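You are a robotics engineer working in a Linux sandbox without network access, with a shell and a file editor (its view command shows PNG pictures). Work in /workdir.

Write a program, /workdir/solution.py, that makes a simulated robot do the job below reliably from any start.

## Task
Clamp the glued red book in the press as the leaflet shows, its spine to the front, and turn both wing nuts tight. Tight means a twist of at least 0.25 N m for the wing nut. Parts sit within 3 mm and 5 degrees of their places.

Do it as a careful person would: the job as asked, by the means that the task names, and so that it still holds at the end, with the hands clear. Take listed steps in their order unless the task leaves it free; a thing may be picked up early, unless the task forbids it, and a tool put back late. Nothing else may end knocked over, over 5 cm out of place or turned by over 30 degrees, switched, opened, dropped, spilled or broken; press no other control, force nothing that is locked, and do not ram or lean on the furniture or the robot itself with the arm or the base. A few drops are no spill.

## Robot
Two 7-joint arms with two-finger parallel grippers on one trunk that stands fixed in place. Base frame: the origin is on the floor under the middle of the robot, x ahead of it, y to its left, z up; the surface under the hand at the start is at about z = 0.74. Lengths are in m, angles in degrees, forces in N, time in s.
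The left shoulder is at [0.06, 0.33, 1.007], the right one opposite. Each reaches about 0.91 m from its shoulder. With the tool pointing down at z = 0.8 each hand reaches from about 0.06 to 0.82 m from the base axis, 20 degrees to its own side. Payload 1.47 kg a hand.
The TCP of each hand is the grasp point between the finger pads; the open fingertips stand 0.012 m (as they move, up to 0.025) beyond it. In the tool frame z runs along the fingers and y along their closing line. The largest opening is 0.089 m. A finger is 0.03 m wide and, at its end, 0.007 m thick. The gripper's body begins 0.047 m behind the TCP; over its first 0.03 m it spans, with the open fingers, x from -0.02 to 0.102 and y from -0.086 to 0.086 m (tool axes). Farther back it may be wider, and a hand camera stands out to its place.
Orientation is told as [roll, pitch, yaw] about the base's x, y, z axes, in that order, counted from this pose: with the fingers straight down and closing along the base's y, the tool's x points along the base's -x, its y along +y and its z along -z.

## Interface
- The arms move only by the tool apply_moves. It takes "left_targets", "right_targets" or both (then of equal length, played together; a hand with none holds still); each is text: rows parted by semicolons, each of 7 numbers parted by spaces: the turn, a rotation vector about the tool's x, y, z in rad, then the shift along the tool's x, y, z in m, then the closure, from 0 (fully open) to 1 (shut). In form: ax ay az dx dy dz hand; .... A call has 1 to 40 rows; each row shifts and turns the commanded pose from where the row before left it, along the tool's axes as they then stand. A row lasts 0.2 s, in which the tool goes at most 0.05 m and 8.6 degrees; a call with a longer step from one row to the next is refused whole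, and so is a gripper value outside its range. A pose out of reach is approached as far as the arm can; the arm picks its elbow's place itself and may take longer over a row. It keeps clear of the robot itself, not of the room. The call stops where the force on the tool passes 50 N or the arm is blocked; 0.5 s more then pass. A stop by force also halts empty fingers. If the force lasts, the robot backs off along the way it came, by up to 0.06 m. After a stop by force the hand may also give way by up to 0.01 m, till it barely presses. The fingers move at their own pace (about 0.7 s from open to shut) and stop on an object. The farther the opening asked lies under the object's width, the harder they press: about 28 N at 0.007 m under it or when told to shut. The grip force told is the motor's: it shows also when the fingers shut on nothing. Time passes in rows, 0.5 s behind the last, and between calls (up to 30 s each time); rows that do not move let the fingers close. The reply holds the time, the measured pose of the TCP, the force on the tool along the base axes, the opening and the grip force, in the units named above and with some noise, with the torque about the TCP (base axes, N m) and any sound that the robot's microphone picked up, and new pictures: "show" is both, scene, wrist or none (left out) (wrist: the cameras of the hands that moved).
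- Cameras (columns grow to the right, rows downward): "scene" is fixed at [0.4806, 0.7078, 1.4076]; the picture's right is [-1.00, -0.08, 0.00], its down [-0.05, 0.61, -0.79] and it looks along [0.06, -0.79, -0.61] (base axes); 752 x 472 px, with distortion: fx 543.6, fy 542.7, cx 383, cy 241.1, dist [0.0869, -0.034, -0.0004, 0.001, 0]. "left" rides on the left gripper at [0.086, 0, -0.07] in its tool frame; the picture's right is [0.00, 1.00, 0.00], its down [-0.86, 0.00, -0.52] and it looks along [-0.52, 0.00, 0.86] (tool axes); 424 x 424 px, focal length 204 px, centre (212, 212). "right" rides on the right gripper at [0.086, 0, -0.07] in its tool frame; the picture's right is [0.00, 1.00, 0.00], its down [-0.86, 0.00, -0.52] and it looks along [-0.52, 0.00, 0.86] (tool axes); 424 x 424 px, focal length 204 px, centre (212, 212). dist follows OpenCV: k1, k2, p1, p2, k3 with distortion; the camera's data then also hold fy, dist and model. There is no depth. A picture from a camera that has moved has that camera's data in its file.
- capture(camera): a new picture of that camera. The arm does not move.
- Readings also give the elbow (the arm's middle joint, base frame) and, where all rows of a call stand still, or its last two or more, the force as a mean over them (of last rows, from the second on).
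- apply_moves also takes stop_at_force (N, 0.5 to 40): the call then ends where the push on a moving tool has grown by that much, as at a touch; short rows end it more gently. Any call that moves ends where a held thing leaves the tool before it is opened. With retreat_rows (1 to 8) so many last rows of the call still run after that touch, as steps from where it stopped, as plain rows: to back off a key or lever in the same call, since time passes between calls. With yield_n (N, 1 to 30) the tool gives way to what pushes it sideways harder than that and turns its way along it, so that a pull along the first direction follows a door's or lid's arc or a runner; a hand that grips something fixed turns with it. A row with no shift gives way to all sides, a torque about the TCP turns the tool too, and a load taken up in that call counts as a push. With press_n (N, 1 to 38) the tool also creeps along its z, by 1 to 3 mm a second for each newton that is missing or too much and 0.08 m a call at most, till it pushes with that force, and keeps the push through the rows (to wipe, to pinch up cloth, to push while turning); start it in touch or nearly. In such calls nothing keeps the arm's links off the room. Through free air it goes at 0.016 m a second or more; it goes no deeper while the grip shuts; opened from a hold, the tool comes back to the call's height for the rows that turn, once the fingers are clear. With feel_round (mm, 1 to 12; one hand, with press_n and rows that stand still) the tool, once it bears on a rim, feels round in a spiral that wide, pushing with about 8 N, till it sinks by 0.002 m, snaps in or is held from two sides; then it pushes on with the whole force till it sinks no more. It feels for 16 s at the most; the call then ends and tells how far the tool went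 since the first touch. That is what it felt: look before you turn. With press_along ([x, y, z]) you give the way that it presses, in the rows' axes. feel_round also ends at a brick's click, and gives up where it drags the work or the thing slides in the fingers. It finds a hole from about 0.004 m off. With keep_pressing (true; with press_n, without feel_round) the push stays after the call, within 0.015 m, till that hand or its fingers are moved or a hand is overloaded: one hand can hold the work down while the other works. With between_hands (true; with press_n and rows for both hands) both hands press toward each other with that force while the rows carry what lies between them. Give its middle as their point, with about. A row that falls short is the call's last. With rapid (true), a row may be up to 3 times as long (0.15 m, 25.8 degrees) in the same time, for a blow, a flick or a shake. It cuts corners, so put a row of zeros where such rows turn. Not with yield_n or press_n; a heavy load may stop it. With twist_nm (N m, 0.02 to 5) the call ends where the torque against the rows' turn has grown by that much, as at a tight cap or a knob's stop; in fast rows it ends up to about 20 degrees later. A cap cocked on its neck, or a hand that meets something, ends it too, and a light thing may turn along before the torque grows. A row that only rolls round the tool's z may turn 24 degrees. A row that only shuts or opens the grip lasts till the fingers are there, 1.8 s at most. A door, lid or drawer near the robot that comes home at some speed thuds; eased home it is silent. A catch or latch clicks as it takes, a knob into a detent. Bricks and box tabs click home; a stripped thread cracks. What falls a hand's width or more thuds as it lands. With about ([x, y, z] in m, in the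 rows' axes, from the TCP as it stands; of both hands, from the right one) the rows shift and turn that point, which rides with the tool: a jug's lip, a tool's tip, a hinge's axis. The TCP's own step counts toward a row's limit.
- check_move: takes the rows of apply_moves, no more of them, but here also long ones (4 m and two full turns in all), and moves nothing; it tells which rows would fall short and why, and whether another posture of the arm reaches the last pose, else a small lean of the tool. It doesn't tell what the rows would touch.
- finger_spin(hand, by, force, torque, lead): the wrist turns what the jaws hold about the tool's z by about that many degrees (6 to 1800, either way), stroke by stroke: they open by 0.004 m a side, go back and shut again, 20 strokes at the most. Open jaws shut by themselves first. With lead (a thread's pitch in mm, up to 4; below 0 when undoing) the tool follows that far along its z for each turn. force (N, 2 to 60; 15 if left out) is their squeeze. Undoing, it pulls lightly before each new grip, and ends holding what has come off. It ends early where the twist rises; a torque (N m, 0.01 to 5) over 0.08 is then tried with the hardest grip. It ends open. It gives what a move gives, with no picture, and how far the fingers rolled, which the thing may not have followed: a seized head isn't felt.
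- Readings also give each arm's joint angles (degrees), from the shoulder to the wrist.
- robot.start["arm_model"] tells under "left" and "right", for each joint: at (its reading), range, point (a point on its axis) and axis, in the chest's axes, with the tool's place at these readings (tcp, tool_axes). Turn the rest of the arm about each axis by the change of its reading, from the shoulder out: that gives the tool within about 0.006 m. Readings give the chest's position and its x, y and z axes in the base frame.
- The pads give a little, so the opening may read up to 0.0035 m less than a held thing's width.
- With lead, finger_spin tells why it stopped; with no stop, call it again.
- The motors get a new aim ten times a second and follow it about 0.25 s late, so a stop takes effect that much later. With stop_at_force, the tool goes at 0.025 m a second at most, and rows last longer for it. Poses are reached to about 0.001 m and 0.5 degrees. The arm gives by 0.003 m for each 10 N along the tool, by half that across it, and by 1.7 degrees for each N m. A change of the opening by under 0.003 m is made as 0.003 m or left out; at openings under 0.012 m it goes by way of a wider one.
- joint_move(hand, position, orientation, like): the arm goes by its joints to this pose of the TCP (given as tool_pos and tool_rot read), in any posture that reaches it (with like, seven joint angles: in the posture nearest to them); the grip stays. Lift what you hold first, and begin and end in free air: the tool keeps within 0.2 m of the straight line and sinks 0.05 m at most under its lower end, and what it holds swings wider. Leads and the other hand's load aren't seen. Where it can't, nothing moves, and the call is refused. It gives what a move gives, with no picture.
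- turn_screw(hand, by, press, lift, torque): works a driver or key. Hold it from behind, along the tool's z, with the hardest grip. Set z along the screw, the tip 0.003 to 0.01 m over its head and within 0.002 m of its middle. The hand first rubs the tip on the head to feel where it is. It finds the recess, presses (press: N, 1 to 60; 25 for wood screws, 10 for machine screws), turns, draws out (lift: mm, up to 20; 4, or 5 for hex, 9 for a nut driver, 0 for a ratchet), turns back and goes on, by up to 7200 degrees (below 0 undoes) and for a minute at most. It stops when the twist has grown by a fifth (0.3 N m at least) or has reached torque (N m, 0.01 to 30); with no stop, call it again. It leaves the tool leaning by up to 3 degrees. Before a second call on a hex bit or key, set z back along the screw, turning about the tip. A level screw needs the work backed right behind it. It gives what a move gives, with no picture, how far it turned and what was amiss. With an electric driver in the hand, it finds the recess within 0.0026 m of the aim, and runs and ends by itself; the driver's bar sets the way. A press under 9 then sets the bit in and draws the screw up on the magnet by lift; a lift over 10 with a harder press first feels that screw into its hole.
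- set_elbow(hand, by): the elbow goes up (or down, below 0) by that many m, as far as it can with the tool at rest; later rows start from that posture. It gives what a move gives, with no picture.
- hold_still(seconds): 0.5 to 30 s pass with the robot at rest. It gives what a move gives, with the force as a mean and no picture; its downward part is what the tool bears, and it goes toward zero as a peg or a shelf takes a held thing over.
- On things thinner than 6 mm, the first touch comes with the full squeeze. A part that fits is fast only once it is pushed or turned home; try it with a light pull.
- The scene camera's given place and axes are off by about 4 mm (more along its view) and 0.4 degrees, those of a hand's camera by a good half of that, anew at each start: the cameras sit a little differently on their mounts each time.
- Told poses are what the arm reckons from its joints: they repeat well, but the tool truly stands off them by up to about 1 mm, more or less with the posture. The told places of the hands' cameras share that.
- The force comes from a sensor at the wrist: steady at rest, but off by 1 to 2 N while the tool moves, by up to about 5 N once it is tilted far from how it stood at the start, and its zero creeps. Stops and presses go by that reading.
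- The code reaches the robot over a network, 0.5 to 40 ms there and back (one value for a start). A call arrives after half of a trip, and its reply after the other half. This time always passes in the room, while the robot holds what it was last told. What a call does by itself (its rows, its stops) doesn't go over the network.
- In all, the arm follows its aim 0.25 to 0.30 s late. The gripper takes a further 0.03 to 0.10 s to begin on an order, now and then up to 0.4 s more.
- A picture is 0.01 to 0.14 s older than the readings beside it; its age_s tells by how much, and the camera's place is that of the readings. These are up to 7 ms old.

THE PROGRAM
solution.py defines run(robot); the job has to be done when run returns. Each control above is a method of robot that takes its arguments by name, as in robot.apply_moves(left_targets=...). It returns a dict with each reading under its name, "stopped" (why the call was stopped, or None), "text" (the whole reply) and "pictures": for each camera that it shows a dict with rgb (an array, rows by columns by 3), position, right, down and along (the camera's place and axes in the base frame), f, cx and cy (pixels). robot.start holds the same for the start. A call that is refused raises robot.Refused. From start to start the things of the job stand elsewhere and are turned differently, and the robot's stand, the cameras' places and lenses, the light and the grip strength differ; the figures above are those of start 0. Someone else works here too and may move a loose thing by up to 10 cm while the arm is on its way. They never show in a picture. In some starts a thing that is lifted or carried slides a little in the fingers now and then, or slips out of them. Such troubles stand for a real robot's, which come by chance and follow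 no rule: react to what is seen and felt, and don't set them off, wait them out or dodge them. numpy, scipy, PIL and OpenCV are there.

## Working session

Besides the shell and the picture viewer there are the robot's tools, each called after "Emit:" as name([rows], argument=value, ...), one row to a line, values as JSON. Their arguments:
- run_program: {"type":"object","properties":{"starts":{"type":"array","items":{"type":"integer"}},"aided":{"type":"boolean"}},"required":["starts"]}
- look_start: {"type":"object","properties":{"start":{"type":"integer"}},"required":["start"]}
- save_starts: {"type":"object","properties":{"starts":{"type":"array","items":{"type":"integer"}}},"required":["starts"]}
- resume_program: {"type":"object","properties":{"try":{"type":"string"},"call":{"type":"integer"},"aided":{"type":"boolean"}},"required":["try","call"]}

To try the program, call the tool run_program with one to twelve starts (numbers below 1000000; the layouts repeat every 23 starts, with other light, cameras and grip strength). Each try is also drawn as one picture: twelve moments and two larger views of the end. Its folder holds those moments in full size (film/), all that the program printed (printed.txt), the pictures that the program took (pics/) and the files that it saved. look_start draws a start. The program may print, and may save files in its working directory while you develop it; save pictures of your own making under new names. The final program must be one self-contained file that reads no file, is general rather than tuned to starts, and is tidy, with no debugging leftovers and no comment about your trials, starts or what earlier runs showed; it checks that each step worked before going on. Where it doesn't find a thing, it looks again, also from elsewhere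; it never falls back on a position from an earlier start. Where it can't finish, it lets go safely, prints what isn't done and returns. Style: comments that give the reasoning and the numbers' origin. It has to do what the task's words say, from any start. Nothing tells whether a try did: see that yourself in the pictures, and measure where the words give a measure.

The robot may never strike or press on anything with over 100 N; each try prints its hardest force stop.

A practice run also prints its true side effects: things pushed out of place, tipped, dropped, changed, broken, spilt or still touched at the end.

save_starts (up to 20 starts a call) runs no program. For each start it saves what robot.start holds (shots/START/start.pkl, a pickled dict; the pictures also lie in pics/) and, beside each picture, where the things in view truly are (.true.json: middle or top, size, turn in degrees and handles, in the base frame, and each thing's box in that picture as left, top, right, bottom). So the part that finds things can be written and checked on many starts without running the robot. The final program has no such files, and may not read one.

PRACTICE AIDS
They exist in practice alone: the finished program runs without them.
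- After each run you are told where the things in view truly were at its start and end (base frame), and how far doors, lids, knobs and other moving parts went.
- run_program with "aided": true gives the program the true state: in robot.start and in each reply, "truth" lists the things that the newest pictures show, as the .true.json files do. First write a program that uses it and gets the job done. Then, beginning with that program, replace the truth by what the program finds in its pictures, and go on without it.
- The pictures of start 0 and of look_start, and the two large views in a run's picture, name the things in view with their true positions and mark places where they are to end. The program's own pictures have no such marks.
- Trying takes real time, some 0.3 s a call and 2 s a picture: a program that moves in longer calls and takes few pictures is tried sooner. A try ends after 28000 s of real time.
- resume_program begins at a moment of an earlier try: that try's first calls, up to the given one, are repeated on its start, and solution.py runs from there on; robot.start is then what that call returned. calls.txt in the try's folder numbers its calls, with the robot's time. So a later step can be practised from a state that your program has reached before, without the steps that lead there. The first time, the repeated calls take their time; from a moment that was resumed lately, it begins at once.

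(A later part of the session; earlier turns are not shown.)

```bash
cd /workdir && cat src/10_geometry.py src/20_kit.py
```

```text
import contextlib
import functools
import itertools

import cv2
import numpy as np
from scipy.spatial.transform import Rotation

X, Y, Z = np.eye(3)


# ---------------------------------------------------------------------------- geometry

def rotation(vector):
    return Rotation.from_rotvec(vector, degrees=True).as_matrix()


def turn(axis, degrees):
    return rotation(degrees * unit(axis))


def unit(v):
    return v / (np.linalg.norm(v, axis=-1, keepdims=True) + 1e-12)


def pose(place=(0, 0, 0), axes=np.eye(3)):
    T = np.eye(4)
    T[:3, :3], T[:3, 3] = axes, place
    return T


def at(T, points):
    return np.asarray(points, float) @ T[:3, :3].T + T[:3, 3]


def inv(T):
    return np.linalg.inv(T)


def shifted(T, by):
    return pose(by) @ T


def turned(T, point, axis, degrees):
    return pose(point, turn(axis, degrees)) @ pose(-np.asarray(point)) @ T


def twist_of(T):
    """Shift and rotation vector of a pose, as six numbers."""
    return np.r_[T[:3, 3], Rotation.from_matrix(T[:3, :3]).as_rotvec(degrees=True)]


def pose_of(twist):
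    return pose(twist[:3], rotation(twist[3:]))


def angle_between(A, B):
    return np.linalg.norm(twist_of(inv(A) @ B)[3:])


def tilt_of(T):
    return np.degrees(np.arccos(min(T[2, 2], 1)))


def bearing(v):
    return np.degrees(np.arctan2(v[1], v[0]))


def wrap(degrees, period=360):
    return (degrees + period / 2) % period - period / 2


class Prism:
    """A convex solid: an outline swept along one axis, of one material."""

    def __init__(self, outline, span, axis=2, stuff=None, T=np.eye(4)):
        self.moved = functools.partial(Prism, outline, span, axis, stuff)
        ring = np.array(outline, float)
        n = len(ring)
        side = unit((np.roll(ring, -1, 0) - ring)[:, ::-1] * [1, -1])
        side *= np.sign(side[0] @ (ring[0] - ring.mean(0)))
        self.corners = at(T, np.vstack([np.insert(ring, axis, w, 1) for w in sorted(span)]))
        self.normals = np.vstack([np.insert(side, axis, 0, 1), -np.eye(3)[axis], np.eye(3)[axis]]) @ T[:3, :3].T
        self.offsets = (self.corners @ self.normals.T).max(0)
        self.stuff = stuff
        self.edges = [(self.corners[a], self.corners[b], self.normals[f], self.normals[g])
                      for i in range(n) for a, b, f, g in ((i, (i + 1) % n, i, n),
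                                                           (n + i, n + (i + 1) % n, i, n + 1),
                                                           (i, n + i, (i - 1) % n, i))]

    def gap(self, points):
        """Distance to the solid, negative inside; it errs on the small side near corners."""
        return (points @ self.normals.T - self.offsets).max(1)

    def hides(self, points, eye, grow):
        room = self.offsets + grow - points @ self.normals.T
        rate = (eye - points) @ self.normals.T
        t = room / np.where(abs(rate) < 1e-9, 1e-9, rate)
        return np.where(rate < 0, t, 0).max(1) < np.where(rate >= 0, t, 1).min(1)


def rectangle(xs, ys):
    return [(xs[0], ys[0]), (xs[1], ys[0]), (xs[1], ys[1]), (xs[0], ys[1])]


def circle(x, y, radius, n=24):
    a = np.arange(n) * 2 * np.pi / n
    return (x, y) + radius / np.cos(np.pi / n) ** 0.5 * np.c_[np.cos(a), np.sin(a)]


def box(xs, ys, zs, stuff=None):
    return Prism(rectangle(xs, ys), zs, 2, stuff)


class Shape:
    """Solids, and the rims of holes in their top faces, with points spaced along all edges."""

    def __init__(self, solids, rims=(), spacing=4, own=np.eye(4)):
        self.solids, self.spacing, self.own, self.main_stuff = solids, spacing, own, solids[0].stuff
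        edges = [(*e, s.stuff) for s in solids for e in s.edges]
        for outline, z in rims:
            rim = np.insert(np.array(outline, float), 2, z, 1)
            edges += [(a, b, Z, Z, None) for a, b in zip(rim, np.roll(rim, 1, 0))]
        rows = []
        for a, b, f, g, stuff in edges:
            n = max(1, round(np.linalg.norm(b - a) / spacing))
            crease = f @ g < 0.7 or f is g
            rows += [(a + (b - a) * (i + 0.5) / n, unit(b - a), f, g, crease, stuff) for i in range(n)]
        (self.points, self.tangents, self.face_a, self.face_b,
         self.crease, self.stuff) = map(np.array, zip(*rows))
        self.corners = np.vstack([s.corners for s in solids])
        self.low, self.high = self.corners.min(0), self.corners.max(0)
        self.middle = (self.low + self.high) / 2
        self.radius = np.linalg.norm(self.corners - self.middle, axis=1).max()

    def laid(self, axes):
        """The shape in another stance, again with its frame under its middle; own tells where the old frame is."""
        T = pose(-np.r_[(axes @ self.middle)[:2], (self.corners @ axes[2]).min()], axes)
        return Shape([s.moved(T) for s in self.solids], spacing=self.spacing, own=T)

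    def touches(self, points, margin):
        points = points[((points > self.low - margin) & (points < self.high + margin)).all(1)]
        return len(points) > 0 and any(s.gap(points).min() < margin for s in self.solids)


class Thing:
    def __init__(self, name, shape, T=None):
        self.name, self.shape, self.T = name, shape, T
        self.upright = shape

    @property
    def place(self):
        return self.T[:3, 3]

    def hides(self, points, eye, grow):
        back = inv(self.T)
        points, eye = at(back, points), at(back, eye)
        return np.any([s.hides(points, eye, grow) for s in self.shape.solids], axis=0)

    def holds(self, point, margin):
        return self.shape.touches(at(inv(self.T), [point]), margin)

    def touches(self, other, margin):
        """Whether the edges of either come within the margin of the other's solids."""
        apart = np.linalg.norm(at(self.T, self.shape.middle) - at(other.T, other.shape.middle))
        return apart < self.shape.radius + other.shape.radius + margin and any(
            a.shape.touches(at(inv(a.T) @ b.T, np.vstack([b.shape.corners, b.shape.points])), margin)
            for a, b in ((self, other), (other, self)))


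# ---------------------------------------------------------------------------- the kit and the hand
# Sizes were measured on the parts. The bed's frame lies on the mat midway between the rods, with x
# toward the fence and y along the rods' line. A part's frame lies under its middle, with y along it.

SIDES = (1, -1)
QUADRANTS = list(itertools.product(SIDES, SIDES))
MAT_THICK = 9
BED_FRONT, BED_TOP = -45.4, 46
ROD_Y, ROD_TOP = 105, 129
SLOT_X, SLOT_FLOOR, FENCE_FACE = 52.6, 34, 48.6
BOOK_WIDE, BOOK_TOP, BOARD_TOP, BAR_TOP, WASHER_TOP = 108, 70, 96, 118, 120
STRIP_X, STRIP_YS, STRIP_TOP = -57, (-220, -320), 8
PITCH = 1.5

# The mat with what is fixed on it: pegs for fence and book, strips for the washers, stops for the bed.
KIT = Shape([box((-205, 95), (-420, 420), (-MAT_THICK, 0), 'mat')] +
            [box((-177 + a * 5, -177 + a * 12), (270 + b * 26, 270 + b * 44), (0, 10), 'beech') for a, b in QUADRANTS] +
            [box((40 + a * 13, 40 + a * 21), (270 + b * 41, 270 + b * 59), (0, 30), 'beech') for a, b in QUADRANTS] +
            [box((STRIP_X - 20, STRIP_X + 20), (y - 7.7, y + 7.7), (0, STRIP_TOP), 'beech') for y in STRIP_YS] +
            [box((a * x, a * 82.8), (b * y, b * 127.5), (0, 4.7), 'beech')
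             for a, b in QUADRANTS for x, y in ((75.7, 96), (51, 120.8))], spacing=7)
SLOT = (rectangle((46.9, 58.5), (-61.7, 61.7)), BED_TOP)
BED = Shape([box((BED_FRONT, 67.8), (-125, 125), (22, BED_TOP), 'beech')] +
            [box((-75, 75), (s * 91, s * 119), (0, 22), 'beech') for s in SIDES] +
            [Prism(circle(0, s * ROD_Y, 5, 12), (BED_TOP, ROD_TOP - 0.5)) for s in SIDES], [SLOT])
STATION = Shape(KIT.solids + BED.solids, [SLOT], spacing=5)
# The table, and the space behind the mat in which the leaflet leans back.
TABLE = box((-250, 500), (-700, 700), (-60, -MAT_THICK))
ROOM = Shape([TABLE, Prism([(112, -9), (245, 270), (500, 270), (500, -9)], (-700, 700), 1)], spacing=100)

FENCE = Shape([box((-4, 4), (-60, 60), (0, 32), 'walnut')])
BOOK = Shape([box((-12, 12), (-76, 76), (0, 105.3), 'red')])      # without the spine's rounding
BOARD = Shape([box((-47, 47), (-80, 80), (0, 10), 'beech'), box((-17.75, 17.75), (-65, 65), (10, 26), 'beech')])
BAR = Shape([box((-19, 19), (-125, 125), (0, 22), 'walnut')], [(circle(0, s * ROD_Y, 5.35), 22) for s in SIDES])
WASHER = Shape([Prism(circle(0, 0, 15, 36), (0, 2))], [(circle(0, 0, 5.2), 2)])
WING = np.array([(9, 1.2), (21, 8.7), (26, 18.7), (24.3, 23), (20, 25), (8.7, 12.7)])
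NUT = Shape([Prism(circle(0, 0, 10.5), (0, 13), stuff='brass')] +
            [Prism(WING * (s, 1), (-1.7, 1.7), 0, 'brass') for s in SIDES], [(circle(0, 0, 5), 13)], spacing=2.5)

# How parts lie when they have fallen over. A nut lies on its hub's side, rolled till a wing is down,
# or on both wings and the hub's upper rim, or on its wings and leaning on something.
LYING_FENCE, LYING_BOOK = FENCE.laid(turn(Y, 90)), BOOK.laid(turn(Y, -90))
TUMBLED_NUTS = [NUT.laid(turn(Y, tilt) @ turn(Z, roll)) for tilt, roll in ((127, 0), (90, -17), (90, 17), (170, 0))]
FALLEN = {FENCE: [LYING_FENCE], BOOK: [LYING_BOOK], NUT: TUMBLED_NUTS}

FULL_OPEN = 88.8
HALF_FINGER = 15


def tip_beyond(width):
    """How far the fingertips stand beyond the TCP: they swing on 55 mm links."""
    return np.sqrt(55 ** 2 - (width / 2 - 9.3) ** 2) - 30


@functools.cache
def hand_shape(width, with_camera=True):
    """The gripper at an opening, in its tool frame."""
    y, z = width / 2, tip_beyond(width)
    out, back = (np.interp(width, (0, 24, FULL_OPEN), v) for v in ((52, 63, 87), (-38, -45, -68)))
    finger = np.array([(y, z), (y + 7, z), (y + 13, z - 11), (y + 13, z - 45), (y, z - 45)])
    links = np.array([(y + 5, z - 45), (y + 13, z - 30), (y + 27, z - 38), (out, back), (out, back - 14), (20, -90)])
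    solids = [box((-36, 36), (-51, 51), (-155, -48)), box((-57, -36), (-17, 17), (-119, -82)),
              box((-48, 48), (-48, 48), (-290, -155))]
    solids += [Prism(side * (s, 1), (-half, half), 0) for s in SIDES for side, half in ((finger, HALF_FINGER), (links, 14))]
    return Shape(solids + [box((36, 112), (-23, 23), (-102, -62))] * with_camera, spacing=6)
```

```bash
cd /workdir && cat src/30_vision.py
```

```text
# ---------------------------------------------------------------------------- pictures

# Each material's hue (degrees), saturation and lightness, in logarithms against the grey mat.
TINTS = {'beech': ((-66, -41), (0.17, 0.58), (-0.55, 9)),
         'walnut': ((-44, -16), (0.15, 0.68), (-9, 0.12)),
         'red': ((-20, 15), (0.55, 9), (-9, 9)),
         'brass': ((-88, -60), (0.48, 9), (-9, 9)),
         'mat': ((-999, 999), (-9, 0.13), (-0.9, 9))}


class View:
    """A picture of a hand's camera, with the place it was taken from."""

    def __init__(self, picture, hand):
        axes = np.array([picture['right'], picture['down'], picture['along']]).T
        self.told = hand.base @ pose(np.array(picture['position']) * 1000, Rotation.from_matrix(axes).as_matrix())
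        self.hand = hand
        self.gripper = Thing('hand', hand_shape(round(hand.width), False), hand.T)
        self.focal = picture['f']
        self.centre = np.array([picture['cx'], picture['cy']]) - 0.5
        self.rgb = cv2.GaussianBlur(picture['rgb'].astype(np.float32), (0, 0), 0.6)
        self.size = self.rgb.shape[0]
        self.free = cv2.dilate(self.outline([self.gripper]), np.ones((5, 5), np.uint8)) == 0
        # Mat, floor and gripper are all grey, which undoes the camera's exposure and cast.
        log = np.log(self.rgb + 8)
        grey = log[(abs(log[..., 0] - log[..., 2] + 0.11) < 0.22) & (log[..., 1] > 4) & self.free]
        red, green, blue = np.moveaxis(log - (np.median(grey, 0) if len(grey) > 500 else (4.49, 4.57, 4.6)), 2, 0)
        self.colour = np.degrees(np.arctan2(blue - green, red - green)), np.hypot(blue - green, red - green), green
        self.maps = {}

    def likeness(self, stuff):
        """How much each pixel looks like a material, from 0 to 1."""
        if stuff not in self.maps:
            ramps = [np.clip(np.minimum(v - lo, hi - v) / soft + 0.5, 0, 1)
                     for v, (lo, hi), soft in zip(self.colour, TINTS[stuff], (7, 0.1, 0.3))]
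            self.maps[stuff] = np.prod(ramps, axis=0).astype(np.float32)
        return self.maps[stuff]

    @property
    def camera(self):
        return self.told @ self.hand.mount

    def project(self, points):
        c = at(inv(self.camera), points)
        return c[:, :2] / np.maximum(c[:, 2:], 1) * self.focal + self.centre

    def outline(self, things):
        """Mask of the pixels that these things cover."""
        mask = np.zeros((self.size, self.size), np.uint8)
        for thing in things:
            T = inv(self.camera) @ thing.T
            for solid in thing.shape.solids:
                ends = at(T, [e[:2] for e in solid.edges])
                ends = np.vstack([ends, ends[:, ::-1]])
                a, b = ends[ends[:, 0, 2] > 5].transpose(1, 0, 2)
                if len(a):
                    # Edges that pass the camera are cut off just before it.
                    cut = a + (b - a) * np.minimum(1, (a[:, 2:] - 5) / np.maximum(a[:, 2:] - b[:, 2:], 1e-9))
                    px = (cut[:, :2] / cut[:, 2:] * self.focal + self.centre) * 8
                    cv2.fillConvexPoly(mask, cv2.convexHull(px.round().astype(np.int32)), 1, shift=3)
        return mask

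    def has_colour_of(self, thing):
        """Whether the thing's material shows where it should; a washer only mirrors what is round it."""
        stuff, covered = thing.shape.main_stuff, (self.outline([thing]) > 0) & self.free
        return covered.any() and (stuff is None or self.likeness(stuff)[covered].mean() > 0.2)

    def edges_of(self, thing, others):
        """The points of a thing's edges that should show, and which of them are on its outline."""
        shape, eye = thing.shape, self.camera[:3, 3]
        sight = unit(at(inv(thing.T), eye) - shape.points)
        a, b = (shape.face_a * sight).sum(1), (shape.face_b * sight).sum(1)
        rim = (a > 0) ^ (b > 0)
        # A crease beside a face seen edge on is too near the next edge to be told from it.
        index = np.flatnonzero(rim | shape.crease & (np.minimum(a, b) > 0.2))
        points = at(thing.T, shape.points[index])
        px = self.project(points).round().astype(int)
        ok = ((px > 5) & (px < self.size - 6)).all(1) & (at(inv(self.camera), points)[:, 2] > 25)
        ok[ok] = self.free[px[ok, 1], px[ok, 0]] | ~self.gripper.hides(points[ok], eye, 1)
        for other in {thing, *others}:
            ok[ok] = ~other.hides(points[ok], eye, -0.2)
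        return index[ok], rim[index[ok]]

    def match(self, thing, index, rim, reach):
        """Look across each edge, up to reach pixels, for where it lies in the picture.

        Gives the points, the pixels they are off by, how those change as a point moves, and which were found.
        """
        shape, R = thing.shape, thing.T[:3, :3]
        points = at(thing.T, shape.points[index])
        px = self.project(points)
        slope = np.stack([self.project(points + e * 0.01) - px for e in (X, Y, Z)], axis=2) / 0.01
        along = unit(np.einsum('nij,nj->ni', slope, shape.tangents[index] @ R.T))
        across = along[:, ::-1] * [1, -1]
        gain = np.einsum('ni,nij->nj', across, slope)
        outward = np.where((gain * ((shape.face_a + shape.face_b)[index] @ R.T)).sum(1) < 0, -1, 1)[:, None]
        across, gain = across * outward, gain * outward

        steps = np.arange(-reach - 2, reach + 2.01, 0.5)
        grid = (px[:, None, None] + steps[:, None, None] * across[:, None, None] +
                np.array([-1, 0, 1])[:, None] * along[:, None, None]).astype(np.float32).reshape(len(px), -1, 2)

        def profile(image):
            return cv2.remap(image, grid, None, cv2.INTER_CUBIC).reshape(len(px), len(steps), 3, -1).mean(2)

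        rgb = profile(self.rgb)
        step = np.linalg.norm(rgb[:, 2:] - rgb[:, :-2], axis=2)
        before, here, after = step[:, 2:-4], step[:, 3:-3], step[:, 4:-2]
        contrast = here / (rgb[:, 4:-4].mean(2) + 40)
        score = np.sqrt(contrast) * np.exp(-0.5 * (steps[4:-4] / (0.6 * reach)) ** 2)
        score *= (here > before) & (here >= after) & (contrast > 0.035)
        for stuff in TINTS.keys() & set(shape.stuff[index]):
            # On its outline the thing's own material should end.
            like = profile(self.likeness(stuff))[..., 0]
            chosen = rim & (shape.stuff[index] == stuff)
            score[chosen] *= np.exp(like[:, :-8] - like[:, 8:])[chosen]
        best = np.arange(len(px)), score.argmax(1)
        bend = np.minimum(before[best] - 2 * here[best] + after[best], -1e-6)
        miss = steps[4:-4][best[1]] + 0.25 * (before[best] - after[best]) / bend
        return points, miss, gain, score[best] > 0


def fit(views, free, others, reaches=(6, 4, 2.5, 2), hands=()):
    """Move things until their edges lie on those in the pictures; gives the share of each thing's that do.

    free tells for each thing how far it may be off: three shifts and three turns in its own axes.
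    The mounts of the cameras of the given hands are fitted along with them.
    """
    things = list(free)
    start = [t.T for t in things] + [h.mount for h in hands]
    spread = np.concatenate([*free.values(), *[(2.5, 2.5, 5, 0.25, 0.25, 0.25)] * len(hands)])
    moved = np.zeros(len(spread))
    for reach in reaches:
        rows, misses = [np.zeros((0, len(spread)))], [[]]
        owner, seen = [[]], np.zeros(len(things))
        for view, (i, thing) in itertools.product(views, enumerate(things)):
            index, rim = view.edges_of(thing, [*things, *others])
            seen[i] += len(index)
            if not len(index):
                continue
            points, miss, gain, found = view.match(thing, index, rim, reach)
            J = np.zeros((len(points), len(spread)))
            movers = [(i, thing.T, 1)] + [(len(things) + k, view.camera, -1) for k, h in enumerate(hands) if h is view.hand]
            for k, T, sign in movers:
                J[:, 6 * k:6 * k + 6] = sign * np.c_[gain @ T[:3, :3], np.radians(np.cross(points - T[:3, 3], gain)) @ T[:3, :3]]
            rows.append(J[found])
            misses.append(miss[found])
            owner.append(np.full(found.sum(), i))
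        J, miss, owner = np.vstack(rows), np.concatenate(misses), np.concatenate(owner)
        change = np.zeros(len(spread))
        for _ in range(8):
            # Neighbouring points err alike, so each counts as if it were good to a pixel only.
            weight = 1 / (1 + ((miss - J @ change) / (reach / 5)) ** 2)
            change = np.linalg.solve(J.T @ (J * weight[:, None]) + np.diag(spread ** -2.0),
                                     J.T @ (weight * miss) - moved / spread ** 2)
        moved += change
        poses = [T @ pose_of(m) for T, m in zip(start, moved.reshape(-1, 6))]
        for thing, T in zip(things, poses):
            thing.T = T
        for hand, T in zip(hands, poses[len(things):]):
            hand.mount = T
    close = abs(miss - J @ change) < 0.9
    return [(close & (owner == i)).sum() / (seen[i] + 4) for i in range(len(things))]


def search(view, shape, height, xs, ys, others, yaws, count=3):
    """The likeliest poses, best first, of a shape that stands at a height anywhere in xs by ys.

    The picture is mapped onto a level plane through the thing. There a shift of the thing is
    nearly a shift of its outline, so one correlation tries all places of a tile for one yaw.
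    """
    cell = 1.25 if shape.radius < 40 else 3.0
    eye, level = view.camera[:3, 3], height + shape.middle[2]
    half = int((shape.radius * 1.15 + 12) / cell)
    stuffs = TINTS.keys() & {s.stuff for s in shape.solids}
    like = np.max([view.likeness(s) for s in stuffs], axis=0) - 0.5 if stuffs else 0 * view.rgb[..., 0]
    open_ = (view.free & (view.outline(others) == 0)).astype(np.float32)

    def template(middle, yaw):
        T = pose((*middle, height), turn(Z, yaw))

        def flat(points):
            d = at(T, points) - eye
            return (eye[:2] + d[:, :2] * (level - eye[2]) / d[:, 2:] - middle) / cell + half

        body = np.zeros((2 * half + 1,) * 2, np.uint8)
        for solid in shape.solids:
            cv2.fillConvexPoly(body, cv2.convexHull((flat(solid.corners) * 8).astype(np.int32)), 1, shift=3)
        border = cv2.dilate(body, None, iterations=4) - body
        sight = at(inv(T), eye) - shape.points
        a, b = (shape.face_a * sight).sum(1) > 0, (shape.face_b * sight).sum(1) > 0
        shows = (a ^ b) | (a & b & shape.crease)
        px = flat(shape.points[shows])
        way = unit(flat(shape.points[shows] + shape.tangents[shows]) - px) @ [1, 1j]
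        lines = np.zeros(body.shape, complex)
        np.add.at(lines, tuple(np.clip(px.round().astype(int), 0, 2 * half).T[::-1]), -way ** 2 / len(px))
        return np.dstack([body / body.sum() - border / border.sum(), lines.real, lines.imag]).astype(np.float32)

    def tile(middle, span, yaws):
        slide = int(span / cell)
        ticks = np.arange(-half - slide, half + slide + 1) * cell
        gx, gy = np.meshgrid(middle[0] + ticks, middle[1] + ticks)
        grid = view.project(np.c_[gx.ravel(), gy.ravel(), np.full(gx.size, level)])
        grid = grid.astype(np.float32).reshape(*gx.shape, 2)
        shown, tint, rgb = (cv2.remap(im, grid, None, cv2.INTER_LINEAR) for im in (open_, like, view.rgb))
        if (shown * (tint >= 0))[half:-half, half:-half].sum() < 10:
            return
        # Edges go in by twice their direction, so that it doesn't matter which side is the lighter.
        slope = sum((cv2.Sobel(c, -1, 1, 0) + 1j * cv2.Sobel(c, -1, 0, 1)) ** 2 for c in cv2.split(np.log(rgb + 40)))
        slope = slope / (abs(slope) + 0.25) * cv2.erode(shown, None)
        image = np.dstack([tint * shown, slope.real, slope.imag]).astype(np.float32)
        for yaw in yaws:
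            score = cv2.matchTemplate(image, template(middle, yaw), cv2.TM_CCORR)
            for _ in range(count):
                _, top, _, spot = cv2.minMaxLoc(score)
                yield top, middle + (np.array(spot) - slide) * cell, yaw
                cv2.circle(score, spot, int(18 / cell), -1, -1)

    def best_of(found):
        best = []
        for f in sorted(found, key=lambda f: -f[0]):
            if len(best) < count and all(np.linalg.norm(f[1] - b[1]) > 18 for b in best):
                best.append(f)
        return best

    middles = itertools.product(*[np.linspace(*r, 2 * int(np.ceil(np.ptp(r) / 100)) + 1)[1::2] for r in (xs, ys)])
    best = best_of(f for middle in middles for f in tile(np.array(middle), 50, yaws))
    # The outline of a tall thing changes across a tile, so each find is tried again in a tile of its own.
    for _ in range(2):
        best = best_of(best + [f for _, middle, _ in best for f in tile(middle, 18, yaws)])
    return [(score, pose((*middle, height), turn(Z, yaw))) for score, middle, yaw in best]
```

```bash
cd /workdir && cat src/40_arm.py
```

```text
# ---------------------------------------------------------------------------- an arm

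DOWN = np.diag([-1.0, 1, -1])
# The wrist gets 649 mm from the shoulder. With the elbow quite straight the arm may bend the
# wrong way and stay so, hence a margin.
REACH = 644


class Trouble(Exception):
    """A step did not go as it should. Its weight counts toward giving up."""
    weight = 1


class DeadEnd(Trouble):
    """Trouble that another go is unlikely to cure."""
    weight = 10


def tool_axes(spin, lean=0, toward=0):
    """Fingers down, spun about the vertical, then leant so that they point toward a bearing."""
    return turn(turn(Z, toward) @ Y, -lean) @ turn(Z, spin) @ DOWN


def swing_of(way):
    """The rotation vector that leans the fingers from straight down till they point this way."""
    return unit(np.cross(-Z, way)) * np.degrees(np.arccos(np.clip(-way[2], -1, 1)))


def between(A, B, step, degrees):
    """Evenly spaced poses from A, left out, to B."""
    move = twist_of(inv(A) @ B)
    n = int(max(np.linalg.norm(move[:3]) / step, np.linalg.norm(move[3:]) / degrees)) + 1
    return [A @ pose_of(move * i / n) for i in range(1, n + 1)]


class Hand:
    def __init__(self, robot, side):
        self.robot, self.side, self.sign = robot, side, 1 if side == 'left' else -1
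        self.shoulder = np.array(robot.start['chest position']) * 1000 + (60, self.sign * 330, 0)
        self.mount = np.eye(4)            # where the camera truly sits, from where it is told to
        self.base = np.eye(4)             # makes this arm's reckoning agree with the other's
        self.load = self.hold = None      # the thing in the fingers, and its pose in the tool frame
        self.gripped = 0                  # the opening at which the fingers met it
        self.read(robot.start)
        self.aim, self.opening = self.T, FULL_OPEN

    def read(self, reply):
        def get(name):
            return np.array(reply[f'{self.side}_{name}'])

        axes = Rotation.from_euler('xyz', get('tool_rot'), degrees=True).as_matrix() @ DOWN
        self.T = self.base @ pose(get('tool_pos') * 1000, axes)
        self.width = float(get('gripper_width')) * 1000
        self.force, self.torque, self.joints = get('force'), get('wrist_torque'), get('joint angles')
        if self.load:
            self.load.T = self.T @ self.hold

    # What the arm can reach

    def azimuth(self, T):
        return bearing(T[:3, 3] - self.shoulder)

    def stretch(self, T):
        """Shoulder to wrist: the wrist lies 247 mm behind the TCP and 76 mm to the side."""
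        d = T[:3, 3] - self.shoulder
        along = d @ T[:3, 2]
        return np.hypot(np.sqrt(max(d @ d - along ** 2, 0)) - 76, along - 247)

    def eased(self, T, pivot=None, axis=None, reach=REACH + 1.5):
        """The pose, leant away from the shoulder just as far as it takes to reach it."""
        if pivot is None:
            pivot = (T @ self.hold if self.load else T)[:3, 3]
        away = np.cross(T[:3, 2], T[:3, 3] - self.shoulder)
        axis = away if axis is None else axis * np.sign(axis @ away)
        for degrees in np.arange(0, 60, 0.25):
            U = turned(T, pivot, axis, degrees)
            if self.stretch(U) <= reach:
                break
        return U

    def wind(self, T, near=180):
        """How far the last joint is wound up at a pose: it has about 20 to 340 degrees."""
        upright = rotation(-swing_of(T[:3, 2])) @ T[:3, :3]
        return near + wrap(self.sign * (bearing(-upright[:, 0]) - self.azimuth(T)) - near)

    def line(self, A, B):
        """Poses from A to B that spin the way round that the last joint allows."""
        ends = [np.r_[T[:3, 3], swing_of(T[:3, 2]), self.azimuth(T) + self.sign * self.wind(T, near)]
                for T, near in ((A, self.joints[6] + 180), (B, 180))]
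        d = ends[1] - ends[0]
        n = int(max(np.linalg.norm(d[:3]) / 30, (np.linalg.norm(d[3:6]) + abs(d[6])) / 7)) + 1
        return [self.eased(pose(e[:3], rotation(e[3:6]) @ tool_axes(e[6])))
                for e in np.linspace(*ends, n + 1)[1:]]

    # Moving

    def rows(self, poses):
        steps = [twist_of(inv(A) @ B) for A, B in zip([self.aim, *poses], poses)]
        return ';'.join(' '.join(f'{v:.6f}' for v in (*np.radians(s[3:]), *s[:3] / 1000, 1 - self.opening / FULL_OPEN))
                        for s in steps)

    def play(self, poses, opening=None, **stop):
        """Go through the poses; tells whether the stop asked for came about."""
        self.opening = self.opening if opening is None else min(opening, FULL_OPEN)
        for i in range(0, len(poses), 40):
            part = poses[i:i + 40]
            if self.arrive(self.robot.apply_moves(**{f'{self.side}_targets': self.rows(part)}, **stop), part[-1], bool(stop)):
                return True
        return False

    def arrive(self, reply, T, may_stop=False):
        """Take in the reply to a move toward T; tells whether it was stopped."""
        self.read(reply)
        short = np.linalg.norm((self.T - T)[:3, 3]) > 6 or 'out of reach' in reply['text']
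        # Rows add to the commanded pose, which a stop sets back to where the tool is.
        self.aim = self.T if reply['stopped'] or short else T
        if self.load and self.width < self.gripped - 4:
            lost, self.load, lost.T = self.load, None, None
            raise Trouble(f'the {lost.name} slipped out of the fingers')
        if (reply['stopped'] or short) and not (reply['stopped'] and may_stop):
            raise Trouble(f'the {self.side} arm did not get where it should')
        return bool(reply['stopped'])

    def straight(self, A, B, step=20):
        return [self.eased(T) for T in between(A, B, step, 6)]

    def move(self, T, step=20, **more):
        return self.play(self.straight(self.aim, T, step), **more)

    def feel(self, T, force):
        """Go toward a pose until the hand meets something; tells whether it did."""
        return self.move(T, 2.5, stop_at_force=force)

    def settle(self, T, within):
        """Go to a pose nearby, finely. The joints stick by chance within a millimetre, so come at it anew till it is met."""
        aim = T
        for _ in range(6):
            self.play(self.straight(self.aim, shifted(aim, (-2, 2, 3)), 10) + [shifted(aim, (-2, -2, 3))] * 2 + [aim] * 2)
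            off = (T - self.T)[:3, 3]
            if np.linalg.norm(off[:2]) < within:
                break
            aim = shifted(aim, off / 3)

    def grip(self, opening):
        self.play([self.aim], opening)

    def roll(self, degrees, advance=0, **stop):
        """Turn about the fingers' own axis, which may go in longer rows than other turns."""
        shares = np.linspace(0, 1, int(abs(degrees) / 20) + 2)[1:]
        return self.play([self.aim @ pose(Z * advance * s, turn(Z, degrees * s)) for s in shares], **stop)

    def by_joints(self, T, like):
        """Try a move by the joints to a pose, in the posture nearest to some angles; tells whether it was made."""
        told = inv(self.base) @ T
        angles = Rotation.from_matrix(told[:3, :3] @ DOWN).as_euler('xyz', degrees=True)
        try:
            reply = self.robot.joint_move(hand=self.side, position=(told[:3, 3] / 1000).tolist(),
                                          orientation=angles.tolist(), like=[float(q) for q in like])
        except self.robot.Refused:
            return False
        self.arrive(reply, T)
        return True

    def pose_at(self, joints):
        """The tool's pose at some joint angles, from the arm's model."""
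        start = self.robot.start
        model = start['arm_model'][self.side]
        T = pose(np.array(model['tcp']) * 1000, np.array(model['tool_axes']).T)
        for i in reversed(range(7)):
            T = turned(T, np.array(model['point'][i]) * 1000, np.array(model['axis'][i]), joints[i] - model['at'][i])
        return self.base @ pose(np.array(start['chest position']) * 1000, np.array(start['chest axes']).T) @ T

    def unflip(self):
        """Turn the wrist back to the middle of its range, in steps that are short enough to be allowed."""
        *arm, roll, bend, spin = joints = self.joints
        level = self.T[2, 3]
        for like in np.linspace(joints, [*arm, 0, bend * np.cos(np.radians(roll)), np.clip(roll + spin, -160, 160)], 4)[1:]:
            T = self.pose_at(like)
            self.by_joints(shifted(T, Z * max(0, level - T[2, 3])), like)

    def swing(self, T):
        """Go by the joints to a pose in free air, elbow up and wrist in the middle of its range.

        Long runs of rows let the posture drift, so they are the last resort.
        """
        def made():
            return any(self.by_joints(T, [*shoulder, 110, 0, 50, self.wind(T) - 180])
                       for shoulder in ([15 - self.sign * self.azimuth(T), 10, -15], self.joints[:3]))

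        if made():
            return
        if abs(self.joints[4]) > 90:
            self.unflip()
            if made():
                return
        self.play(self.line(self.aim, T))

    def rest(self):
        self.read(self.robot.hold_still(seconds=0.5))

    def look(self):
        self.rest()
        return View(self.robot.capture(camera=self.side)['pictures'][self.side], self)
```

```bash
cd /workdir && cat src/50_bench.py
```

```text
# ---------------------------------------------------------------------------- knowing the bench

# How far a thing may be off from where it is thought to be, as shifts and turns in its own axes.
RESTING = (8, 8, 0.2, 0.1, 0.1, 8)
ASKEW = (8, 8, 6, 20, 20, 8)
PROPPED = (8, 8, 1, 2.5, 2.5, 8)
IN_LOCATORS = (1.5, 1.5, 0.1, 0.03, 0.03, 0.7)
ON_ROD = (0.5, 0.5, 3, 0.1, 0.1, 15)
IN_FINGERS = (0.6, 1, 5, 1.5, 0.5, 0.5)
# The share of a thing's edges that has to be found: for it to count as seen, for a single picture to
# settle where it lies, and for no other explanation to be worth trying.
SEEN, SURE, WELL_SEEN = 0.55, 0.67, 0.78

# Places of the TCP over the bed's frame for the left hand, with spin, lean and its bearing. The first
# three see the bed from three sides, which tells the camera's mount; the others see the hand's side.
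LOOKOUTS = [((-90, 120, 205), 60, 20, -70), ((-70, 0, 205), 160, 35, -15), ((-70, -60, 210), 250, 15, 60),
            ((-150, 290, 205), 180, 25, 0), ((-110, 380, 205), 90, 25, -90)]
MORE_LOOKOUTS = [((-190, 90, 205), 150, 25, -30), ((-40, 300, 210), 170, 30, -10), ((-150, 430, 205), 200, 25, 20)]


class Bench:
    """Where things are, and how a hand gets about among them."""

    def __init__(self, robot):
        self.robot = robot
        self.left, self.right = self.hands = Hand(robot, 'left'), Hand(robot, 'right')
        self.kit, self.bed = Thing('mat', KIT), Thing('bed', BED)
        self.book, self.board = Thing('book', BOOK), Thing('pressing board', BOARD)
        self.bar, self.fence = Thing('cross bar', BAR), Thing('fence', FENCE)
        self.washers = [Thing('washer', WASHER) for _ in SIDES]
        self.nuts = [Thing('wing nut', NUT) for _ in SIDES]
        self.parts = [self.book, self.board, self.bar, self.fence, *self.nuts, *self.washers]
        self.seats = {}                   # the parts that are in the press, in the bed's frame
        self.out = set(self.hands)        # the hands that are not parked

    def things(self, *but):
        return [t for t in (self.kit, self.bed, *self.parts) if t.T is not None and t not in but]

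    def obstacles(self, *but):
        return [Thing('room', ROOM, self.kit.T), *self.things(*but)]

    def hand_for(self, part):
        """The kit has fence, book and board on the left, the rest on the right."""
        return self.left if part in (self.fence, self.book, self.board) else self.right

    def on_bed(self, T):
        return inv(self.bed.T) @ T

    # Getting about

    def clear(self, T, opening, margin, but=()):
        """Whether a hand at this pose keeps a margin from everything."""
        body = Thing('hand', hand_shape(round(opening)), T)
        return not any(body.touches(other, margin) for other in self.obstacles(*but))

    def travel(self, hand, goal, opening=None):
        """Bring a hand to a pose, with the other one out of its way."""
        for other in self.out - {hand}:
            self.park(other)
        self.out.add(hand)
        self.cross(hand, goal, opening)

    def cross(self, hand, goal, opening=None):
        """Up, across and down. A move by the joints may sag 50 mm, so it starts that far over the rods."""
        body = hand_shape(round(hand.width)).corners
        if hand.load:
            body = np.vstack([body, at(hand.hold, hand.load.shape.corners)])
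        hang = -min((body @ T[2, :3]).min() for T in [hand.aim, *hand.line(hand.aim, goal)])
        level = self.kit.place[2] + ROD_TOP + 52 + hang
        A, B = (shifted(T, Z * max(0, level - T[2, 3])) for T in (hand.aim, goal))
        if A[2, 3] > hand.aim[2, 3] + 5:
            stops = [hand.aim, A]
            # A load from near the table's front edge is brought in over the mat once it clears the parts there.
            inward = X * (self.kit.place[0] - 130 - hand.load.place[0] if hand.load else 0)
            if inward[0] > 10 and A[2, 3] > hand.aim[2, 3] + 70:
                stops[1:] = shifted(hand.aim, Z * 35), shifted(hand.aim, Z * 60 + inward), shifted(A, inward)
            hand.play([T for leg in zip(stops, stops[1:]) for T in hand.straight(*leg)])
        hand.swing(hand.eased(B))
        if B[2, 3] > goal[2, 3] + 1 or opening not in (None, hand.opening):
            hand.move(goal, opening=opening)

    def park(self, hand):
        """Aside of the kit and high, where the other arm has the whole bench to itself."""
        self.cross(hand, pose(hand.shoulder + (320, hand.sign * 120, 20), tool_axes(hand.sign * 90)))
        self.out.discard(hand)

    def look_from(self, hand, lookout):
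        (x, y, z), spin, lean, toward = lookout
        self.travel(hand, pose(at(self.kit.T, (x, hand.sign * y, z)), tool_axes(hand.sign * spin, lean, hand.sign * toward)),
                    None if hand.load else FULL_OPEN)
        return hand.look()

    # Finding things

    def survey(self):
        """Find the press, calibrate both cameras on it, and find the parts."""
        self.kit.T = self.guess_press()
        self.park(self.left)
        taken = {}
        for hand in (self.right, self.left):
            views = taken[hand] = [self.look_from(hand, lookout) for lookout in LOOKOUTS]
            T = self.calibrate(hand, views)
            if self.bed.T is None:
                self.kit.T = self.bed.T = T
            else:
                hand.base = self.kit.T @ inv(T)
                hand.T, hand.aim = hand.base @ hand.T, hand.base @ hand.aim
                for view in views:
                    view.told, view.gripper.T = hand.base @ view.told, hand.base @ view.gripper.T
        for part in self.parts:
            hand = self.hand_for(part)
            ys = sorted((hand.sign * 480, hand.sign * -60))
            for i in (3, 4, 0, 1):
                if self.spot(part, taken[hand][i], (-280, 110), ys, taken[hand]):
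                    break

    def guess_press(self):
        """The bed roughly: in the first pictures, else from higher up. The mat lies on the table at 740."""
        views = [View(self.robot.start['pictures'][hand.side], hand) for hand in self.hands]
        for hand in (*self.hands, None):
            found = [f for view in views
                     for f in search(view, BED, 740 + MAT_THICK, (480, 880), (-300, 300), [], range(-18, 19, 6), 1)]
            score, T = max(found, key=lambda f: f[0], default=(0, None))
            if score > 0.45:
                return T
            if hand:
                hand.swing(pose((430, hand.sign * 200, 1120), tool_axes(hand.sign * 20, 15)))
                views = [hand.look()]
        raise DeadEnd('the press is not in sight')

    def calibrate(self, hand, views):
        """Fit the camera's mount so that all views agree on one pose of bed and mat; gives that pose."""
        x, y, z = self.kit.place
        guesses = [f for view in views[:3]
                   for f in search(view, BED, z, (x - 100, x + 100), (y - 100, y + 100), [], range(-18, 19, 3), 2)]
        for _, T in sorted(guesses, key=lambda f: -f[0]):
            station, hand.mount = Thing('station', STATION, T), np.eye(4)
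            share, = fit(views, {station: (20, 20, 2, 0.05, 0.05, 5)}, self.things(self.kit, self.bed),
                         (12, 8, 5, 3, 2, 2), [hand])
            if share > 0.65:
                return station.T
        raise Trouble(f'the {hand.side} camera does not make out the press')

    def tops(self, part, xs, ys):
        """The tops within xs by ys of the mat's frame that a part may lie on: height, and extent in x and y."""
        # On a thing of its own wood a part could not be told from that thing.
        big = [t for t in self.things(self.fence, *self.nuts, *self.washers) if t.shape.main_stuff != part.shape.main_stuff]
        for corners in [TABLE.corners] + [at(inv(self.kit.T) @ t.T, s.corners) for t in big for s in t.shape.solids]:
            low, high = np.clip([corners.min(0)[:2], corners.max(0)[:2]], *np.c_[xs, ys])
            if (high - low > max(15, part.shape.radius / 2)).all():
                top = at(self.kit.T, [(x, y, corners[:, 2].max()) for x, y in rectangle(*np.c_[low, high])])
                yield top[:, 2].mean(), *np.c_[top.min(0), top.max(0)][:2]

    def may_lie(self, trial, part):
        """Whether a part could lie so: borne from below, and neither in something nor one with its twin."""
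        others = self.obstacles(part)
        slack = 1.5 + trial.shape.radius * np.linalg.norm(trial.T[:2, 2])
        raised = Thing(part.name, trial.shape, shifted(trial.T, Z * 3))
        return any(t.holds(trial.place, slack) for t in others) and not any(
            t.holds(trial.place + Z * slack, 0) or raised.touches(t, -min(1.5 + slack / 3, 7)) or
            t.upright is part.upright and np.linalg.norm(t.place - trial.place) < 18 for t in others)

    def spot(self, part, view, xs, ys, views=()):
        """Search a picture for a part, upright or fallen, within xs by ys of the mat's frame; tells whether it is there.

        A find is tested in all the given views. One view alone can't tell a tilt, and has to fit better.
        """
        others, best = self.things(part), 0
        spreads, enough = ((RESTING, ASKEW), SEEN) if len(views) > 1 else ([RESTING], SURE)
        for shape in (part.upright, *FALLEN.get(part.upright, ())):
            half = 180 if shape in TUMBLED_NUTS else 90
            yaws = [0] if shape is WASHER else np.arange(-half, half, np.clip(600 // shape.radius, 5, 15))
            finds = []
            for level, *extent in self.tops(part, xs, ys):
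                higher = [t for t in others if t is not self.kit and at(t.T, t.shape.middle)[2] > level]
                finds += search(view, shape, level, *extent, higher, yaws)
            for spread, (score, T) in itertools.product(spreads, sorted(finds, key=lambda f: -f[0])[:8]):
                if score < 0.3 or spread is ASKEW and best > WELL_SEEN:
                    continue
                trial = Thing(part.name, shape, T)
                for _ in range(2 if spread is ASKEW else 1):
                    share, = fit(views or [view], {trial: spread}, others, (9, 6, 4, 2.5, 2))
                # The more freedom a fit has, the less it proves.
                share -= 0.1 * (spread is ASKEW)
                merit = share + (score - 0.6) / 4
                if share > enough and merit > best and view.has_colour_of(trial) and self.may_lie(trial, part):
                    best, part.shape, part.T = merit, shape, trial.T
            if best > WELL_SEEN:
                break
        return best > 0

    @staticmethod
    def leeway(part):
        """How far a known part may be off, whichever of its faces is down."""
        up = abs(part.T[2, :3])
        spread = RESTING if up.max() > np.cos(np.radians(1.5)) else PROPPED
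        return (np.reshape(spread, (2, 3)) @ np.eye(3)[np.argsort(up, kind='stable')]).ravel()

    def best_fit(self, view, part, guesses, spread):
        """Fit a part from one guess after another, till one fits well; gives the best share."""
        best = -1
        for guess in guesses:
            trial = Thing(part.name, part.shape, guess)
            share, = fit([view], {trial: spread}, self.things(part))
            if share > best + 0.06:
                best, part.T = share, trial.T
            if best > WELL_SEEN:
                break
        return best

    def follow(self, part, view):
        """Refine a part's pose in a picture, or search that for it; tells whether it is seen."""
        last, part.T = part.T, None
        trial = Thing(part.name, part.shape, last)
        if fit([view], {trial: self.leeway(trial)}, self.things())[0] > SURE:
            part.T = trial.T
            return True
        x, y, _ = (inv(self.kit.T) @ last)[:3, 3]
        return self.spot(part, view, (x - 130, x + 130), (y - 130, y + 130))

    def find(self, *parts):
        """Look for parts all over the bench: from two lookouts, then from more, then with the other hand."""
        for part in parts:
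            part.T = None
        for hand in sorted(self.hands, key=lambda hand: hand is not self.hand_for(parts[0])):
            views = []
            for lookout in LOOKOUTS[3:] + LOOKOUTS[:2] + MORE_LOOKOUTS:
                views.append(self.look_from(hand, lookout))
                fresh = views if len(views) == 2 else views[2:][-1:]
                parts = [part for part in parts
                         if not any(self.spot(part, view, (-300, 150), (-520, 520), views) for view in fresh)]
                if not parts:
                    return
        raise DeadEnd(f'the {parts[0].name} is nowhere to be seen')

    def find_missing(self):
        # The right side goes first: as long as the bar is unknown, a stretch of it passes for the fence.
        for hand in (self.right, self.left):
            missing = [part for part in self.parts if part.T is None and self.hand_for(part) is hand]
            if missing:
                self.find(*missing)

    def watch_press(self, view):
        """Take the bed's pose anew: it has play, and each posture of an arm reckons a little differently."""
        fit([view], {self.bed: IN_LOCATORS}, self.things(self.bed), (4, 2.5, 2))
        for part, seat in self.seats.items():
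            part.T = self.bed.T @ seat
```

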